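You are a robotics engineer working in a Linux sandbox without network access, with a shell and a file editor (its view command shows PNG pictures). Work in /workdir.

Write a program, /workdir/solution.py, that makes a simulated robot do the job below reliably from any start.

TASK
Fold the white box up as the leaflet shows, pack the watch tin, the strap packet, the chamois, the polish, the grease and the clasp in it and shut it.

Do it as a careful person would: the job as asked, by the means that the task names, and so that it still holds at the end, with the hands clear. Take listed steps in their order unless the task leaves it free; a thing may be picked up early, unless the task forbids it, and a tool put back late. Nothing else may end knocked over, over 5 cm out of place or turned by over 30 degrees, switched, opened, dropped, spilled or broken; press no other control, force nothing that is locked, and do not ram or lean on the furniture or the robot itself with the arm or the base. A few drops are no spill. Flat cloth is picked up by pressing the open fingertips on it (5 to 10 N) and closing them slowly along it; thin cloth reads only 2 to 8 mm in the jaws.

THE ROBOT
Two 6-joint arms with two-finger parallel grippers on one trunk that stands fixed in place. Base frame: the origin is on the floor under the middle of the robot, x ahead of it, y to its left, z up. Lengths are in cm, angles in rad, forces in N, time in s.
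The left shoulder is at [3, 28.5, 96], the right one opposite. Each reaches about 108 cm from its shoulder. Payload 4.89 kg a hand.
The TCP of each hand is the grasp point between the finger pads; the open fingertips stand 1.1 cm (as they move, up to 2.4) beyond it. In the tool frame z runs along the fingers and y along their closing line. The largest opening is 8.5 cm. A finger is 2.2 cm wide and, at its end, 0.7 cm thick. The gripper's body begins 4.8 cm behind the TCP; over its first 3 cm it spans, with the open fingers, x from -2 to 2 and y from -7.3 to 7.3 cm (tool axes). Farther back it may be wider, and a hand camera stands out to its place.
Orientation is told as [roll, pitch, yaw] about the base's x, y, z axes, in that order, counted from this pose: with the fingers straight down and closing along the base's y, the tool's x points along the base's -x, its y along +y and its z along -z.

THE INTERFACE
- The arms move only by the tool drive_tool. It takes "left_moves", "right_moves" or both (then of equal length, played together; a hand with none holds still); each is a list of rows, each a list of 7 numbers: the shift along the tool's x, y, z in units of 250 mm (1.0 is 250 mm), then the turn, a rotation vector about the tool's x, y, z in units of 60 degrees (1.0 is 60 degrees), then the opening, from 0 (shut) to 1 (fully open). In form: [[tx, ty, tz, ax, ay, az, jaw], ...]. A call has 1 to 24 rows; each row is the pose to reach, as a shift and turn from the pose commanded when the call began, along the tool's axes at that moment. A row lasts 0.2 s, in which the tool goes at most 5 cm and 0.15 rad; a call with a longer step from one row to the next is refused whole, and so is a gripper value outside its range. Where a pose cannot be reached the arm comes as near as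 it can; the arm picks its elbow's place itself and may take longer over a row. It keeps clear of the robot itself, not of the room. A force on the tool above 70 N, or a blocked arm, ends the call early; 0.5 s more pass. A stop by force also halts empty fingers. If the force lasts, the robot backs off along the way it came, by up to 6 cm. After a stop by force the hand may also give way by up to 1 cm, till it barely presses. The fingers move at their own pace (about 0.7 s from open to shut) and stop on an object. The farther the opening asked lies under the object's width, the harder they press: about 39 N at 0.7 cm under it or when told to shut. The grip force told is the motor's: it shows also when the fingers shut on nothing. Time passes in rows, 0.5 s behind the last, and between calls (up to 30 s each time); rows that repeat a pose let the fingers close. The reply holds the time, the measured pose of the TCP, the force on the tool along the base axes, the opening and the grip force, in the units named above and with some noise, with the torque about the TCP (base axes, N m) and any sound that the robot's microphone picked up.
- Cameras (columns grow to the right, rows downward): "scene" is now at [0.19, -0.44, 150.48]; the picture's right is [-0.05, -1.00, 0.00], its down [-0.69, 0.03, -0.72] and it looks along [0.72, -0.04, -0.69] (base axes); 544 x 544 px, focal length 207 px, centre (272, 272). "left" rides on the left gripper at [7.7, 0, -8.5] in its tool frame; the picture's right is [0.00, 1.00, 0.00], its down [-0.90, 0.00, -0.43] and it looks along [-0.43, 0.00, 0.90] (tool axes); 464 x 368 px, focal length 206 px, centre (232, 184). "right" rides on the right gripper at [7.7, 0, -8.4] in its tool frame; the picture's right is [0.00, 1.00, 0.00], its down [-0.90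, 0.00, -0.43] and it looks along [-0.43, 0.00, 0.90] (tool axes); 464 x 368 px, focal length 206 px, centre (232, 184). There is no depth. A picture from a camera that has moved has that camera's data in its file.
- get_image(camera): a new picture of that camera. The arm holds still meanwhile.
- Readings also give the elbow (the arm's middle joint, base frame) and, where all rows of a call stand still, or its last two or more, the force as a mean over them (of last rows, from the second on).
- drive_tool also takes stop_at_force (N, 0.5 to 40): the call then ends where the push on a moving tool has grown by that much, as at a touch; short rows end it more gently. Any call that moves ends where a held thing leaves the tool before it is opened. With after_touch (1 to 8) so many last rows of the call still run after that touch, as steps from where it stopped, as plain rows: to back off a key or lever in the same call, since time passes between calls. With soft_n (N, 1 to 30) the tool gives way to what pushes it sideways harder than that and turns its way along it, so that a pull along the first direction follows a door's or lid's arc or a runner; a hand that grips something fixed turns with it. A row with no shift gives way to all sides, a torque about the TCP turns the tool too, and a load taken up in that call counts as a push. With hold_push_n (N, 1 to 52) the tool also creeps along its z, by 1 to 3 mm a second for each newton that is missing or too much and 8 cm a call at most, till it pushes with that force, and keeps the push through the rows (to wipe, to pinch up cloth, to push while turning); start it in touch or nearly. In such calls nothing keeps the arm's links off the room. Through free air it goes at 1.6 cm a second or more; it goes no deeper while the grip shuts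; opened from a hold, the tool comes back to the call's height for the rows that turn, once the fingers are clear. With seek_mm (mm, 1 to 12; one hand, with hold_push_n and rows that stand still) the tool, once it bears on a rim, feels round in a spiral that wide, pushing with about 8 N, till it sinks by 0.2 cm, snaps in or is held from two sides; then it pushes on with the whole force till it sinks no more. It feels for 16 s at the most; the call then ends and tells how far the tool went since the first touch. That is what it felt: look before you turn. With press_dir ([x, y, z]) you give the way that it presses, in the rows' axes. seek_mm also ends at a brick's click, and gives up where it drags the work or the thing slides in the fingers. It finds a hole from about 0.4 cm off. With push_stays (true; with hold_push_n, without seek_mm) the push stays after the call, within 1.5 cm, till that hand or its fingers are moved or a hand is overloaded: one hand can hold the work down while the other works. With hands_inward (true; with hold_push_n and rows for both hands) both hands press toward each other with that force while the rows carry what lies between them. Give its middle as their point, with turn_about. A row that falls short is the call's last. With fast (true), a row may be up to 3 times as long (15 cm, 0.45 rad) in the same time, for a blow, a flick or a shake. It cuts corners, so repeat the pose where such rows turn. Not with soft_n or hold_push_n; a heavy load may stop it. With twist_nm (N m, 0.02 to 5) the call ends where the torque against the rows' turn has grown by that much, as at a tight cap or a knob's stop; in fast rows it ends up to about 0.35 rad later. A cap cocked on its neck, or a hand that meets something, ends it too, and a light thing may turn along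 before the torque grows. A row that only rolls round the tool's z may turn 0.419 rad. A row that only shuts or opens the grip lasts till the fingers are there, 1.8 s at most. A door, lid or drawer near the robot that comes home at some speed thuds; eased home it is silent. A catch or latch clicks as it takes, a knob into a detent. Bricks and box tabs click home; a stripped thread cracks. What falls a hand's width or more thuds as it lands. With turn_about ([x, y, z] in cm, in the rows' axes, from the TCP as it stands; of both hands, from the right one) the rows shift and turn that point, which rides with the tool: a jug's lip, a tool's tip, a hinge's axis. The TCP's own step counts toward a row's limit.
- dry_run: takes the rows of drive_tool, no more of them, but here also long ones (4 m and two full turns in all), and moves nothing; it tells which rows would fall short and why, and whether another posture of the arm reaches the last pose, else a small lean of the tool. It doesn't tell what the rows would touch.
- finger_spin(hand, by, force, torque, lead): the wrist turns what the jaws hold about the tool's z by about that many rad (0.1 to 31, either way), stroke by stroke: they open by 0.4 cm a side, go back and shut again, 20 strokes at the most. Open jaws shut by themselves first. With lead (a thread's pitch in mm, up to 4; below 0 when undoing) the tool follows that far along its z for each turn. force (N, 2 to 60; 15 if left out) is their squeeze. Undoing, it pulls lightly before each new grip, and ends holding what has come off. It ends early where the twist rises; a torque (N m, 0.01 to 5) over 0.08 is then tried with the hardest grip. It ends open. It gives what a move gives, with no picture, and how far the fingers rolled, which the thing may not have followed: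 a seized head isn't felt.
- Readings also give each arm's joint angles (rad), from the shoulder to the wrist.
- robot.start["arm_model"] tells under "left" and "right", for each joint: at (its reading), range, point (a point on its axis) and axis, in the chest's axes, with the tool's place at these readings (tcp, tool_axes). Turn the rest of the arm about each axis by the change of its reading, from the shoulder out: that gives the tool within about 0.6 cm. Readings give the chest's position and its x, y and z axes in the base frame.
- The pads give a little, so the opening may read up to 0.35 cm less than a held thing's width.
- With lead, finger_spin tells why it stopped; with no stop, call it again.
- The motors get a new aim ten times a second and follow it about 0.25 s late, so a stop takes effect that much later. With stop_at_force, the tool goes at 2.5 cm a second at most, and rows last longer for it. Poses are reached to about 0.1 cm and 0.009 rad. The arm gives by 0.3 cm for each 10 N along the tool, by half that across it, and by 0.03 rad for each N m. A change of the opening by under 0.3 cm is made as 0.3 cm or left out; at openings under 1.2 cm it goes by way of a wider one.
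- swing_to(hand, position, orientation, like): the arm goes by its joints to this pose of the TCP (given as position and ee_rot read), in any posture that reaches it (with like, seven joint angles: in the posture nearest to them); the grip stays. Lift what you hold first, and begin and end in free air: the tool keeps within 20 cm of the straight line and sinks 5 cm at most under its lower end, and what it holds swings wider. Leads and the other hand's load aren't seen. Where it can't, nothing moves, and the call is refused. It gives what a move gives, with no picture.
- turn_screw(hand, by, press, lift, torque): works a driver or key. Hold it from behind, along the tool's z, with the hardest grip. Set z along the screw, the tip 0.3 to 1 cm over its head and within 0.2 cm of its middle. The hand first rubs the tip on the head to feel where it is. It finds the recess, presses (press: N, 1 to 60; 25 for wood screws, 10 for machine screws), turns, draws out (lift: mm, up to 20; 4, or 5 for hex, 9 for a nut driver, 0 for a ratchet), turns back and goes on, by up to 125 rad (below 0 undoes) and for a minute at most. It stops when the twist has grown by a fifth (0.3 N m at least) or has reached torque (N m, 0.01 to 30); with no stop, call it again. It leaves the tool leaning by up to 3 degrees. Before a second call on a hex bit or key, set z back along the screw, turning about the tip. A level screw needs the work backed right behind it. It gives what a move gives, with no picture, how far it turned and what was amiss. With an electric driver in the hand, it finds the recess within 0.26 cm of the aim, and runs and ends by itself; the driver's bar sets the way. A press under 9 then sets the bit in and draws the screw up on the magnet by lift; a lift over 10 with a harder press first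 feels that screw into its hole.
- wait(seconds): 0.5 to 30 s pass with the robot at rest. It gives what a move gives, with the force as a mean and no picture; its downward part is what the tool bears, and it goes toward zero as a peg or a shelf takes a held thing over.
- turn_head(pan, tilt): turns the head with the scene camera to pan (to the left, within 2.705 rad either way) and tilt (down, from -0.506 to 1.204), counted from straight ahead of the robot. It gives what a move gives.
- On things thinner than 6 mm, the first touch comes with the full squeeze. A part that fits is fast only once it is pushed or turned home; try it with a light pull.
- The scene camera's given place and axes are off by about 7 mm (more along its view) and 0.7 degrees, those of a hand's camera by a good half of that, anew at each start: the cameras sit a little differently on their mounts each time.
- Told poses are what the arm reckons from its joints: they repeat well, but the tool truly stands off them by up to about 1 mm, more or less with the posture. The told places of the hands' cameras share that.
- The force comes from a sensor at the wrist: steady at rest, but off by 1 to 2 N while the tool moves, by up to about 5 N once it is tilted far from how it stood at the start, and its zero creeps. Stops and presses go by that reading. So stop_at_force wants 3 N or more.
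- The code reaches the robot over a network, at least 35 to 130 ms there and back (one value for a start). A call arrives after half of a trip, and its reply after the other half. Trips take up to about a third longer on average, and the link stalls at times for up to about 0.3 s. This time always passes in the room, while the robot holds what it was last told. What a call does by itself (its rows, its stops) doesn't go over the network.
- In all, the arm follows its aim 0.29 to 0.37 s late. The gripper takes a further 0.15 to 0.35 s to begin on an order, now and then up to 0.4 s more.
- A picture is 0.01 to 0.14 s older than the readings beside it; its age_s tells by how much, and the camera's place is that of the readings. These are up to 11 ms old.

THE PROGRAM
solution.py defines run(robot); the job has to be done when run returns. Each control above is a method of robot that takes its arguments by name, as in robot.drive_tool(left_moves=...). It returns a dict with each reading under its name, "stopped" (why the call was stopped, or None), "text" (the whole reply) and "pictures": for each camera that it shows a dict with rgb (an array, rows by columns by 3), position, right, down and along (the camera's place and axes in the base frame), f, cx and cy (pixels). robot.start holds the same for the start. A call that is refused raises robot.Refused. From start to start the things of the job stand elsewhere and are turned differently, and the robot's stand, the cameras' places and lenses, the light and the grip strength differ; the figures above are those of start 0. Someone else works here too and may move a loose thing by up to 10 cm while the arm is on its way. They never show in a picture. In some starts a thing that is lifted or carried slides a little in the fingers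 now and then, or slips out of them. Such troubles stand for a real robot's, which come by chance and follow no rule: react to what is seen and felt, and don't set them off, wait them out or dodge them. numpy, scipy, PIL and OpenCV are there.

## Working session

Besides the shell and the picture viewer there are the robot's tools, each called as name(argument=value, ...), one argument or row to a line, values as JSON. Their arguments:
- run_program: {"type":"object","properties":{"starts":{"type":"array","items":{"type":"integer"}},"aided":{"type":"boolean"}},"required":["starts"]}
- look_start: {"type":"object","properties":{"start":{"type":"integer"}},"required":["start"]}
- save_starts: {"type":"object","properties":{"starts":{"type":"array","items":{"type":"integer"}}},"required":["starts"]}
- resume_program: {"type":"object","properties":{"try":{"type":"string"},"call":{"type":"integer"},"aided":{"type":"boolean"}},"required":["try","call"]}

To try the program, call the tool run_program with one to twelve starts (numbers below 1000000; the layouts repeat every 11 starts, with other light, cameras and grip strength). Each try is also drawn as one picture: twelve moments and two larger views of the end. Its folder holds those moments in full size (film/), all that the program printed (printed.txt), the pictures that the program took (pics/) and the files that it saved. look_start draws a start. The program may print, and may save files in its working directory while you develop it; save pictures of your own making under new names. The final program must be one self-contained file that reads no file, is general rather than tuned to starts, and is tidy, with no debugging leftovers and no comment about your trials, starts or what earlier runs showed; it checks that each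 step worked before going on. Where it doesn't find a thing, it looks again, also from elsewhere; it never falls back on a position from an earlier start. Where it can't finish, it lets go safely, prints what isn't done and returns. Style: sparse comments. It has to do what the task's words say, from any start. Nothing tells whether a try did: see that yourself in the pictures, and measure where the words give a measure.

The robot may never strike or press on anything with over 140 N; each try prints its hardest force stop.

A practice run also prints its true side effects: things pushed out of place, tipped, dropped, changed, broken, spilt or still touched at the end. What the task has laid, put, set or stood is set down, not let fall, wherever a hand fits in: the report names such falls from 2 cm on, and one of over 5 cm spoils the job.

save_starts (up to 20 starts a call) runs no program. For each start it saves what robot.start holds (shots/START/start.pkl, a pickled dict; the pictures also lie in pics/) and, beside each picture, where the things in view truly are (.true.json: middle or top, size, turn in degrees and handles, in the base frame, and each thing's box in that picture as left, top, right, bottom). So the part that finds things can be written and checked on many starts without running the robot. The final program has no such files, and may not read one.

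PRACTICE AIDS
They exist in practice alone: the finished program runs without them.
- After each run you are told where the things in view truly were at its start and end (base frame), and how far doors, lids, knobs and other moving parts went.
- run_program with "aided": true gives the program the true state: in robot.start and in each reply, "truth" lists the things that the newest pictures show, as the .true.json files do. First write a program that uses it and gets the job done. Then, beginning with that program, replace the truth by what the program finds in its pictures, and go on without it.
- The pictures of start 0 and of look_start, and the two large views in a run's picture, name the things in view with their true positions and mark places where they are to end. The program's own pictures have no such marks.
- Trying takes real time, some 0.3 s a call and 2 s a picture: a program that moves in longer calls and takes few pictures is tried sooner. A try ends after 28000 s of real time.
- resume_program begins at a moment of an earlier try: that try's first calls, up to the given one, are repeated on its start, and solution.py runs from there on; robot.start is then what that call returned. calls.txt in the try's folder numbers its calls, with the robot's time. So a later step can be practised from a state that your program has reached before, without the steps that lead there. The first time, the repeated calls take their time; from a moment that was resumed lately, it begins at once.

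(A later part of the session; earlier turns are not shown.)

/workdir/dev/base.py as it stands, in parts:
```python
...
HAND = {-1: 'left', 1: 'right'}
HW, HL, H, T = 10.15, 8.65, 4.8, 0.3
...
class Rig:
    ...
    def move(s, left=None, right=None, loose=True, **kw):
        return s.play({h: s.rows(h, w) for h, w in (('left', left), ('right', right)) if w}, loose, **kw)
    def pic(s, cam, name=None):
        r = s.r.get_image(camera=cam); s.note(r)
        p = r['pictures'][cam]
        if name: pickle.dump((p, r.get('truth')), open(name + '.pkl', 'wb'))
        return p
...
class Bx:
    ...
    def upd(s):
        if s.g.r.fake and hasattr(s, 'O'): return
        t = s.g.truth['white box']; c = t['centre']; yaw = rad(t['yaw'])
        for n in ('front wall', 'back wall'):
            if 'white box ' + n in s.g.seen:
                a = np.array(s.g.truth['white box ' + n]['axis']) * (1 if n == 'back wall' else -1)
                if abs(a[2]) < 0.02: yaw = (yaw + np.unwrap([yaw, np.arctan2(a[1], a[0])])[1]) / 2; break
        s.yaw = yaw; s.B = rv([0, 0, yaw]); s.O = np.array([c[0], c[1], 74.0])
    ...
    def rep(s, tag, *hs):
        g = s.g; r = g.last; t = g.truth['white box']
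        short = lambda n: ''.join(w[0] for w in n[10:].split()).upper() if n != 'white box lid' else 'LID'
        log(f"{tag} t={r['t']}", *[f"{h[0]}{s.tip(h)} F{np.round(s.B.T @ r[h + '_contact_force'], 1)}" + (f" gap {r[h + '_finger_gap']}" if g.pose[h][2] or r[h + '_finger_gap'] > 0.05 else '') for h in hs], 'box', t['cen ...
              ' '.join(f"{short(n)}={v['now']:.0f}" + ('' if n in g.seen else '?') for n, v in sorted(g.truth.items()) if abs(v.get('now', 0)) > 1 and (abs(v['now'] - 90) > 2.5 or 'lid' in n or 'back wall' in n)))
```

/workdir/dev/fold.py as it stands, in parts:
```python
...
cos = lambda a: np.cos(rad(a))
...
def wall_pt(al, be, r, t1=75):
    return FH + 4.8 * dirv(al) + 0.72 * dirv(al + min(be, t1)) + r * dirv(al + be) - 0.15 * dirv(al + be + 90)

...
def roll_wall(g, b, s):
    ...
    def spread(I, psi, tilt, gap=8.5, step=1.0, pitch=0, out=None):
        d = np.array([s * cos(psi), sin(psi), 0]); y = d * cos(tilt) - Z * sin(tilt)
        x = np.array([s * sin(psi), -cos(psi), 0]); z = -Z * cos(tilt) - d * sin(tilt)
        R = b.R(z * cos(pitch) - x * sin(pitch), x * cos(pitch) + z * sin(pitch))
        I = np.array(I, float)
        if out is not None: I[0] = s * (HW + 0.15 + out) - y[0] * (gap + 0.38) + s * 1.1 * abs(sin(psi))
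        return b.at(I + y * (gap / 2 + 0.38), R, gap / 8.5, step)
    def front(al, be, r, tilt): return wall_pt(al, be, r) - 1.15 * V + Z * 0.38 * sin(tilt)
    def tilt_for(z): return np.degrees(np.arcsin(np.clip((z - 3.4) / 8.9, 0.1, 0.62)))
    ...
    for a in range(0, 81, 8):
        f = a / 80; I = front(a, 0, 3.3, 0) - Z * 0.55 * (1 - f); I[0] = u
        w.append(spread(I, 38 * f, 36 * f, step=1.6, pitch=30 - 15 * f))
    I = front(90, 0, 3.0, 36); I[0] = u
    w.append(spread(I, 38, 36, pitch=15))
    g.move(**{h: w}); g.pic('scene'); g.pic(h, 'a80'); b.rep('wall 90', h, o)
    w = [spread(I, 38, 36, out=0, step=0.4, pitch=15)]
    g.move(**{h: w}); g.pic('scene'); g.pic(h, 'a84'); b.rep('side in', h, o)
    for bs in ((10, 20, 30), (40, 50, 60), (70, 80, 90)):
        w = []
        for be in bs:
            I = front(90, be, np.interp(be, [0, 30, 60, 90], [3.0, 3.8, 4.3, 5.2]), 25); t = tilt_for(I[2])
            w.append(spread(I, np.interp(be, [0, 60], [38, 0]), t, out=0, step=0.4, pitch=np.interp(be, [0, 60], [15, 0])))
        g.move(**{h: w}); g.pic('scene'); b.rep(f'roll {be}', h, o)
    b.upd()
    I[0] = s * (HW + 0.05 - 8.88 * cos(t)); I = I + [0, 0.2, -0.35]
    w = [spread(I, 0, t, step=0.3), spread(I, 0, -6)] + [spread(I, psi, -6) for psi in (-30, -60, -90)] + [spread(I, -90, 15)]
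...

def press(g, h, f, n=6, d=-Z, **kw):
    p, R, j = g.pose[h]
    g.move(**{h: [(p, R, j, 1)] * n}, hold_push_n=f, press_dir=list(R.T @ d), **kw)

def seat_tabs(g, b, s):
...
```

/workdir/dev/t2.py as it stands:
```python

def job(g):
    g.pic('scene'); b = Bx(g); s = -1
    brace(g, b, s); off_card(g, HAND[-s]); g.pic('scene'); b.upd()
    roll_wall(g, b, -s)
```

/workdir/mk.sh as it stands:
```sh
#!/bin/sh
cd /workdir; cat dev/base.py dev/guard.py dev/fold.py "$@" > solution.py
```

```bash
cd /workdir; head -24 runs/017_start1/printed.txt | sed 's/box \[/[/' | cut -c1-200; echo; sed -n '33,44p' runs/039_start6/log.txt | sed 's/box \[/[/' | cut -c1-200;  grep -h "roll\|turned\|pinch" runs/02[12]_start1/printed.txt | sed 's/box \[/[/' | cut -c1-220 | tail -14
```

```text
pulled t=11.6 r[-2.27 -0.09  0.51] F[2.3 1.9 7.6] [70.0, -2.9, 74.1] -22.0  
pulled t=13.8 r[-2.61 -0.26  0.52] F[2.7 2.4 5.2] [67.4, -2.9, 74.1] -24.0  
held t=18.0 r[ 4.12 -4.86  0.47] F[-5.2 -9.1 25.2] [67.5, -2.8, 74.1] -24.0  
side top t=26.3 l[-7.38  1.58  2.  ] F[-15.3   0.6  21.9] [68.0, -2.7, 74.1] -26.0  LBE=-44 LFE=-44 LS=152
side free t=30.7 [68.0, -2.7, 74.1] -26.0  LBE=-31 LFE=-31 LS=80
pinch t=36.2 l[-10.02   3.96   2.15] F[ 6.8 -2.9  0. ] gap 0.32 [67.8, -2.6, 74.1] -25.0  LBE=-30 LFE=-31? LS=84
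turned t=47.9 [63.5, -4.0, 74.2] -90.0  LBE=-30 LFE=-31 LS=80
held t=53.5 l[-2.44  1.59  0.49] F[-7.  -5.7 25.9] [63.5, -4.1, 74.1] -90.0  LBE=-31 LFE=-31 LS=80
side top t=62.4 r[7.3  1.52 1.64] F[ 8.6 -3.6 16.1] [63.6, -4.1, 74.1] -90.0  LBE=-31 LFE=-31 LS=80 RBE=-74 RFE=-74 RS=160
side free t=66.7 [63.7, -4.1, 74.1] -90.0  LBE=-31 LFE=-31 LS=80 RBE=-36 RFE=-36 RS=82
ear top t=74.6 r[9.8  5.19 1.87] F[ 3.4  1.3 -0.3] gap 1.09 [63.7, -4.2, 74.1] -90.0  LBE=-31 LFE=-31 LS=80 RBE=172 RFE=-36 RS=95
ear top t=83.8 r[ 9.41 -5.18  1.79] F[ 7.1  0.9 -1.8] gap 2.08 [63.7, -4.2, 74.1] -90.0  LBE=-31 LFE=-31? LS=80 RBE=91 RFE=157 RS=92
held t=91.5 r[4.95 3.07 0.49] F[ 6.3 -6.1 24.6] [63.7, -4.2, 74.1] -90.0  LBE=-31 LFE=-31 LS=80 RBE=91? RFE=85 RS=80
ear top t=101.5 l[-9.74  5.23  1.85] F[-3.6 -0.3 -2.5] gap 1.25 [63.8, -4.2, 74.1] -90.0  LBE=168 LFE=-31 LS=91 RBE=91? RFE=85 RS=80
ear top t=109.8 l[-9.19 -5.18  1.9 ] F[-2.5 -1.6 -2.1] gap 2.27 [63.8, -4.1, 74.1] -90.0  LBE=89 LFE=154 LS=91 RBE=91? RFE=85 RS=80
ears done t=111.7 [63.9, -4.1, 74.1] -90.0  LBE=89 LFE=84 LS=77 RBE=91? RFE=85 RS=80
wall up t=120.3 l[-2.45 -9.19  6.95] F[-1.  -2.2  1.4] gap 0.77 [63.9, -4.1, 74.1] -90.0  FW=82 IW=4 LBE=89? LFE=87 LS=77 RBE=91? RFE=88 RS=79 WT=5
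fork 58 t=122.0 l[ -2.49 -10.3    6.36] F[ 0.5 -0.5  4.7] gap 0.88 [63.9, -4.1, 74.1] -90.0  FW=69 IW=26 LBE=89? LFE=84 LS=77 RBE=91? RFE=85 RS=79 WT=17
ABORT stopped in row 5 (left hand): the held thing left the tool; the commanded pose is now the measured one

roll 180 t=154.9 r[ 1.55 -7.97  2.27] F[-0.6  7.8  2. ] gap 1.83 [64.0, -0.2, 74.1] -89.0  IW=67 WT=93
pinch t=156.7 r[ 1.53 -7.98  2.27] F[-0.6  7.5  0.9] gap 1.83 [64.0, -0.2, 74.1] -89.0  IW=68
push 30 t=161.4 r[ 0.71 -8.13  3.39] F[ 16.8 -12.8  28.7] gap 1.68 [64.0, 0.2, 74.1] -91.0  IW=83 WT=81
push 42 t=163.4 r[ 0.68 -8.11  3.38] F[ 17.  -14.7  41.3] gap 1.64 [64.0, 0.3, 74.1] -91.0  IW=84 WT=80
push 52 t=165.5 r[ 0.6  -8.07  3.28] F[ 14.6 -16.1  50.6] gap 1.68 [64.0, 0.3, 74.1] -91.0  IW=84 WT=80
tip push 35 t=174.7 r[-0.04 -7.71  5.04] F[ 5.  -4.  34.7] [64.0, 0.2, 74.1] -91.0  FW=50 IW=70 RFE=95 WT=53
tip push 52 t=176.7 r[-0.04 -7.62  4.98] F[ 7.5 -4.8 51.1] [64.0, 0.2, 74.1] -91.0  FW=53 IW=78 RFE=105 WT=44
seated t=177.9 [64.0, 0.2, 74.1] -91.0  FW=50 IW=48 RFE=84 RS=82 WT=56
wall held t=183.6 r[ 1.98 -9.01  3.72] F[  8.5 -28.5  50.5] gap 3.92 [64.1, 0.2, 74.1] -91.0  FW=43 IW=22 RFE=96 WT=98
(left the tool)
(left the tool)
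tilted t=192.3 r[ 1.97 -9.86  2.98] F[-0.3 -0.5  0.5] gap 0.28 [68.7, 0.3, 75.5] -91.0 7 BW=-3? FW=-6 IW=40 LBE=75 LFE=83 LS=34 RFE=83 RS=82 WT=51
roll 120 t=143.4 r[ 1.55 -6.85  3.58] F[ 1.  -0.9  6.7] gap 3.87 [64.2, -4.3, 74.1] -89.0  FW=89 IW=41 LBE=89 LFE=90? LS=92 RBE=91 RFE=90? RS=88 WT=75
roll 150 t=145.5 r[ 1.53 -7.32  2.37] F[0.3 1.9 5.7] gap 2.8 [64.2, -4.3, 74.1] -89.0  FW=88 IW=51 LBE=89 LFE=90? LS=92 RBE=91 RFE=90? RS=90 WT=94
roll 170 t=147.1 r[ 1.53 -7.54  2.02] F[1.2 9.9 8.6] gap 2.0 [64.2, -4.3, 74.1] -89.0  FW=89 IW=64 LBE=89 LFE=90? LS=92 RBE=91 RFE=90? RS=90 WT=95
pinch t=150.8 r[ 1.51 -7.57  2.02] F[-0.4 11.7 21.2] gap 1.95 [64.2, -4.3, 74.1] -90.0  FW=89 IW=66 LBE=89 LFE=90? LS=92 RBE=91 RFE=90? RS=90 WT=94
roll 30 t=129.9 r[ 7.63 -6.55  6.26] F[ 2.2 -4.6  0.9] gap 8.56 l[-6.81  4.84  0.27] F[-4.2 -4.2 33.3] gap 7.49 [64.2, -4.3, 74.1] -89.0  FW=90 IW=11 LBE=89 LFE=90 LS=92 RBE=91 RFE=90 RS=90 WT=13
roll 60 t=131.9 r[ 6.69 -5.53  5.62] F[ 3.7 -1.6  3. ] gap 8.64 l[-6.8   4.84  0.27] F[-4.5 -5.4 35.3] gap 7.49 [64.2, -4.3, 74.1] -89.0  FW=90 IW=13 LBE=89 LFE=90 LS=92 RBE=91 RFE=90 RS=92 WT=43
roll 90 t=134.0 r[ 6.29 -3.99  4.55] F[ 6.2 -5.1  4.7] gap 8.64 l[-6.81  4.86  0.26] F[-4.2 -4.6 34.3] gap 7.49 [64.2, -4.3, 74.1] -89.0  FW=90 IW=18 LBE=89 LFE=90 LS=92 RBE=91 RFE=90 RS=92 WT=67
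turned t=140.2 r[ 1.55 -8.19  3.99] F[-0.9 -1.1  3.9] gap 8.56 [64.2, -4.3, 74.1] -89.0  FW=88 IW=16 LBE=89 LFE=90 LS=92 RBE=91? RFE=90 RS=88 WT=76
roll 120 t=144.5 r[ 1.55 -6.84  3.35] F[ 0.9 -1.4  6.1] gap 4.08 [64.2, -4.3, 74.1] -89.0  FW=88 IW=38 LBE=89 LFE=90 LS=92 RBE=91 RFE=89 RS=88 WT=78
roll 150 t=146.3 r[ 1.51 -7.45  2.63] F[-0.6 -1.2  7.4] gap 2.8 [64.2, -4.3, 74.1] -89.0  FW=88 IW=64 LBE=89 LFE=90 LS=92 RBE=91 RFE=89 RS=88 WT=78
roll 160 t=147.7 r[ 1.51 -7.78  2.37] F[-0.7 -2.4  5.4] gap 2.24 [64.2, -4.3, 74.1] -89.0  FW=88 IW=77 LBE=89 LFE=90 LS=92 RBE=91 RFE=89 RS=88 WT=78
roll 170 t=149.7 r[ 1.51 -7.98  2.26] F[-1.6  0.5  3.6] gap 1.73 [64.2, -4.3, 74.1] -89.0  FW=88 IW=88 LBE=89 LFE=90 LS=92 RBE=91 RFE=90 RS=88 WT=76
roll 180 t=151.7 r[ 1.54 -8.12  2.2 ] F[-1.5  4.9  4.4] gap 1.36 [64.2, -4.3, 74.1] -89.0  FW=89 IW=98 LBE=89 LFE=90 LS=92 RBE=91 RFE=90 RS=88 WT=74
pinch t=153.7 r[ 1.5  -8.3   2.22] F[-1.3  1.3  5.2] gap 0.91 [64.2, -4.3, 74.1] -89.0  FW=90 IW=110 LBE=89 LFE=90 LS=92 RBE=91 RFE=90 RS=88 WT=70
```

```bash
cd /workdir; grep -n "11[89]\.[0-9] s\|12[01]\.[0-9] s" runs/039_start6/calls.txt; grep -n "11[5-7]\.[0-9] s" runs/039_start9/calls.txt; python3 - <<'E'
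s=open('dev/fold.py').read()
a=s.index("    for bs in ((10, 20, 30)"); e=s.index("def press(")
s=s[:a]+'''    for bs in ((10, 20, 30), (40, 50, 60), (70, 80)):
        w = []
        for be in bs:
            I = front(90, be, np.interp(be, [0, 30, 60, 80], [3.0, 3.8, 4.3, 5.0]), 25); t = tilt_for(I[2])
            w.append(spread(I, np.interp(be, [0, 60], [38, 0]), t, out=0, step=0.4, pitch=np.interp(be, [0, 60], [15, 0])))
        g.move(**{h: w}); g.pic('scene'); b.rep(f'roll {be}', h, o)
    b.upd()
    I[0] = s * (HW + 0.05 - 8.88 * cos(t)); I = I + [0, 0.1, -0.2]
    w = [spread(I, 0, t, step=0.3), spread(I, 0, -6)] + [spread(I, psi, -6) for psi in (-30, -60, -90)] + [spread(I, -90, 15)]
    g.move(**{h: w}); g.pic('scene'); b.rep('turned', h)
    u = I[0]
    def pair(be, step=0.3):
        P = wall_pt(90, be, np.interp(be, [80, 130, 180], [4.2, 3.3, 2.6]), 65); P[0] = u
        N = np.array([u, -HL - 0.2, np.interp(be, [90, 140, 170], [3.4, 2.5, 2.5])])
        d = P - N; L = np.linalg.norm(d)
        return spread(P + d / L * 0.38, -90, np.degrees(np.arcsin(d[2] / L)), L, step)
    g.move(**{h: [pair(82)] * 4}); g.pic('scene'); b.rep('paired', h)
    for bs in ((85, 120), (125, 150), (155, 165), (170, 180)):
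        w = [pair(be)[:2] + (pair(be + 5)[2], 0.3) for be in range(bs[0], bs[1] + 1, 5)]
        g.move(**{h: w}); g.pic('scene'); b.rep(f'roll {bs[-1]}', h)
    p, R, j = g.pose[h]
    g.move(**{h: [(p, R, 0.09, 0.3)] * 5}); g.pic('scene'); b.rep('pinch', h)

'''+s[e:]
open('dev/fold.py','w').write(s)
open('dev/t2.py','w').write('''
def job(g):
    g.pic('scene'); b = Bx(g)
    h = max(HAND.values(), key=lambda h: g.last[h + '_finger_gap']); s = -1 if h == 'left' else 1
    b.O += b.B @ ERR; upd = b.upd
    def upd2(): upd(); b.O += b.B @ ERR
    b.upd = upd2
    roll_wall(g, b, -s); seat_tabs(g, b, -s)
    print(*[l[:16] + l[l.index(']', l.index('box')) + 1:] for l in open('log.txt') if 'box' in l][4:], g.heard)
ERR = [0, 0, 0]
''')
E
./mk.sh dev/t2.py
```

```text
47:47 118.8 s drive_tool
48:48 119.9 s drive_tool
49:49 120.0 s get_image
47:47 115.0 s drive_tool
48:48 117.1 s drive_tool
49:49 117.1 s get_image
```

```bash
cd /workdir; ls; cat mk.sh; wc -l dev/*.py; cat dev/base.py
```

```text
dev
mk.sh
pics
runs
shots
solution.py
start0
tmp
#!/bin/sh
cd /workdir; cat dev/base.py dev/guard.py dev/fold.py "$@" > solution.py
  105 dev/base.py
   35 dev/fake.py
  289 dev/fold.py
   77 dev/guard.py
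   24 dev/kin.py
   26 dev/t1.py
   10 dev/t2.py
    6 dev/t3.py
    9 dev/t4.py
  581 total
import numpy as np, cv2, pickle, json
from scipy.spatial.transform import Rotation as Rot
np.set_printoptions(suppress=True, precision=2, linewidth=200)
R0 = np.diag([-1.0, 1.0, -1.0])
rad = np.radians
def rpy2R(e): return Rot.from_euler('xyz', e).as_matrix() @ R0
def rv(v): return Rot.from_rotvec(np.asarray(v, float)).as_matrix()
def frame(z, x):
    z = np.array(z, float); z /= np.linalg.norm(z)
    x = np.array(x, float); x -= z * (x @ z); x /= np.linalg.norm(x)
    return np.column_stack([x, np.cross(z, x), z])
def reach(jaw):
    y = 3.7 - 4.27 * (1 - jaw)
    return 1.1 + np.sqrt(5.75 ** 2 - y * y) - 4.4
HAND = {-1: 'left', 1: 'right'}
HW, HL, H, T = 10.15, 8.65, 4.8, 0.3

class Abort(Exception): pass
def log(*a):
    with open('log.txt', 'a') as f: print(*a, file=f)

class Rig:
    def __init__(s, robot):
        s.r = robot; s.last = robot.start; s.pose = {}; s.pressed = {}; s.heard = ''; s.truth = {}; s.note(robot.start)
        if 'white box' not in s.truth: s.pic('scene')
        for h in ('left', 'right'):
            s.sync(h, min(1, s.last[h + '_finger_gap'] / 8.5))
    def note(s, r):
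        s.seen = [t['name'] for t in r.get('truth', [])]
        for t in r.get('truth', []): s.truth[t['name']] = t
    def meas(s, h): return np.array(s.last[h + '_position'], float), rpy2R(s.last[h + '_ee_rot'])
    def sync(s, h, jaw=None):
        s.pose[h] = (*s.meas(h), s.pose[h][2] if jaw is None else jaw)
    def play(s, paths, loose=False, **kw):
        n = max(len(p) for p in paths.values()); i = 0
        paths = {h: list(p) + [p[-1]] * (n - len(p)) for h, p in paths.items()}
        while i < n:
            args = {}
            for h, p in paths.items():
                p = p[i:i + 24]
                p0, Q, _ = s.pose[h]
                args[h + '_moves'] = [list(map(float, [*(Q.T @ (a - p0) / 25), *(Rot.from_matrix(Q.T @ R).as_rotvec() / (np.pi / 3)), j])) for a, R, j in p]
                s.pose[h] = p[-1]
            s.last = s.r.drive_tool(**args, **kw); s.note(s.last)
            known = ('t:', 'left', 'right', 'chest', 'head', 'stopped in row', 'stops so far')
            extra = [l for l in s.last['text'].split('\n') if l and (not l.startswith(known) or 'short' in l)]
            if extra: log('TEXT', extra); s.heard += ' '.join(extra)
            why = s.last['stopped']
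            if why:
                for h in paths: s.sync(h)
                if 'left the tool' in why and loose:
                    k = i + int(why.split()[3]) - 1; log('(left the tool)')
                    return s.move(**{h: [(a, R, j, 4.5) for a, R, j in p[k:]] for h, p in paths.items()}, loose=True, **kw)
                if 'as was asked' not in why: raise Abort(why[:200])
                break
            if 'hold_push_n' in kw:
                for h in paths:
                    s.sync(h); p, R, j = s.pose[h]; f = R.T @ s.last[h + '_contact_force']
                    s.pose[h] = (p - R @ (f * [0.015, 0.015, 0.03]), R, j)
                    s.pressed[h] = p
            bad = [h for h in paths if np.linalg.norm(s.pose[h][0] - s.meas(h)[0]) > 2.5 or Rot.from_matrix(s.pose[h][1].T @ s.meas(h)[1]).magnitude() > 0.08]
            if bad: raise Abort(f'SHORT {bad} {[s.meas(h)[0] - s.pose[h][0] for h in bad]}')
            i += 24
        return s.last
    def rows(s, h, ways):
        out = []; p0, Q, j0 = s.pose[h]
        for p, R, j, step in ways:
            R = Q if R is None else R; j = j0 if j is None else j; p = np.array(p, float)
            w = Rot.from_matrix(R @ Q.T).as_rotvec()
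            n = max(1, int(np.ceil(max(np.linalg.norm(p - p0) / step, np.linalg.norm(w) / 0.14) - 1e-6)))
            out += [(p0 + (p - p0) * k / n, rv(w * k / n) @ Q, j) for k in range(1, n + 1)]
            p0, Q, j0 = p, R, j
        return out
    def move(s, left=None, right=None, loose=True, **kw):
        return s.play({h: s.rows(h, w) for h, w in (('left', left), ('right', right)) if w}, loose, **kw)
    def pic(s, cam, name=None):
        r = s.r.get_image(camera=cam); s.note(r)
        p = r['pictures'][cam]
        if name: pickle.dump((p, r.get('truth')), open(name + '.pkl', 'wb'))
        return p
    def wait(s, t): s.last = s.r.wait(seconds=t); s.note(s.last)

class Bx:
    def __init__(s, g):
        s.g = g; s.upd()
    def upd(s):
        if s.g.r.fake and hasattr(s, 'O'): return
        t = s.g.truth['white box']; c = t['centre']; yaw = rad(t['yaw'])
        for n in ('front wall', 'back wall'):
            if 'white box ' + n in s.g.seen:
                a = np.array(s.g.truth['white box ' + n]['axis']) * (1 if n == 'back wall' else -1)
                if abs(a[2]) < 0.02: yaw = (yaw + np.unwrap([yaw, np.arctan2(a[1], a[0])])[1]) / 2; break
        s.yaw = yaw; s.B = rv([0, 0, yaw]); s.O = np.array([c[0], c[1], 74.0])
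    def R(s, z, x): return s.B @ frame(z, x)
    def W(s, p): return s.O + s.B @ np.array(p, float)
    def at(s, p, R, jaw=0, step=4.5, off=(0, 0)):
        return (s.W(p) - R @ [off[0], off[1], reach(jaw)], R, jaw, step)
    def tip(s, h):
        p, R = s.g.meas(h)
        return s.B.T @ (p + R[:, 2] * reach(s.g.pose[h][2]) - s.O)
    def rep(s, tag, *hs):
        g = s.g; r = g.last; t = g.truth['white box']
        short = lambda n: ''.join(w[0] for w in n[10:].split()).upper() if n != 'white box lid' else 'LID'
        log(f"{tag} t={r['t']}", *[f"{h[0]}{s.tip(h)} F{np.round(s.B.T @ r[h + '_contact_force'], 1)}" + (f" gap {r[h + '_finger_gap']}" if g.pose[h][2] or r[h + '_finger_gap'] > 0.05 else '') for h in hs], 'box', t['centre'], t['yaw'], t['tilt'] or '',
              ' '.join(f"{short(n)}={v['now']:.0f}" + ('' if n in g.seen else '?') for n, v in sorted(g.truth.items()) if abs(v.get('now', 0)) > 1 and (abs(v['now'] - 90) > 2.5 or 'lid' in n or 'back wall' in n)))
```

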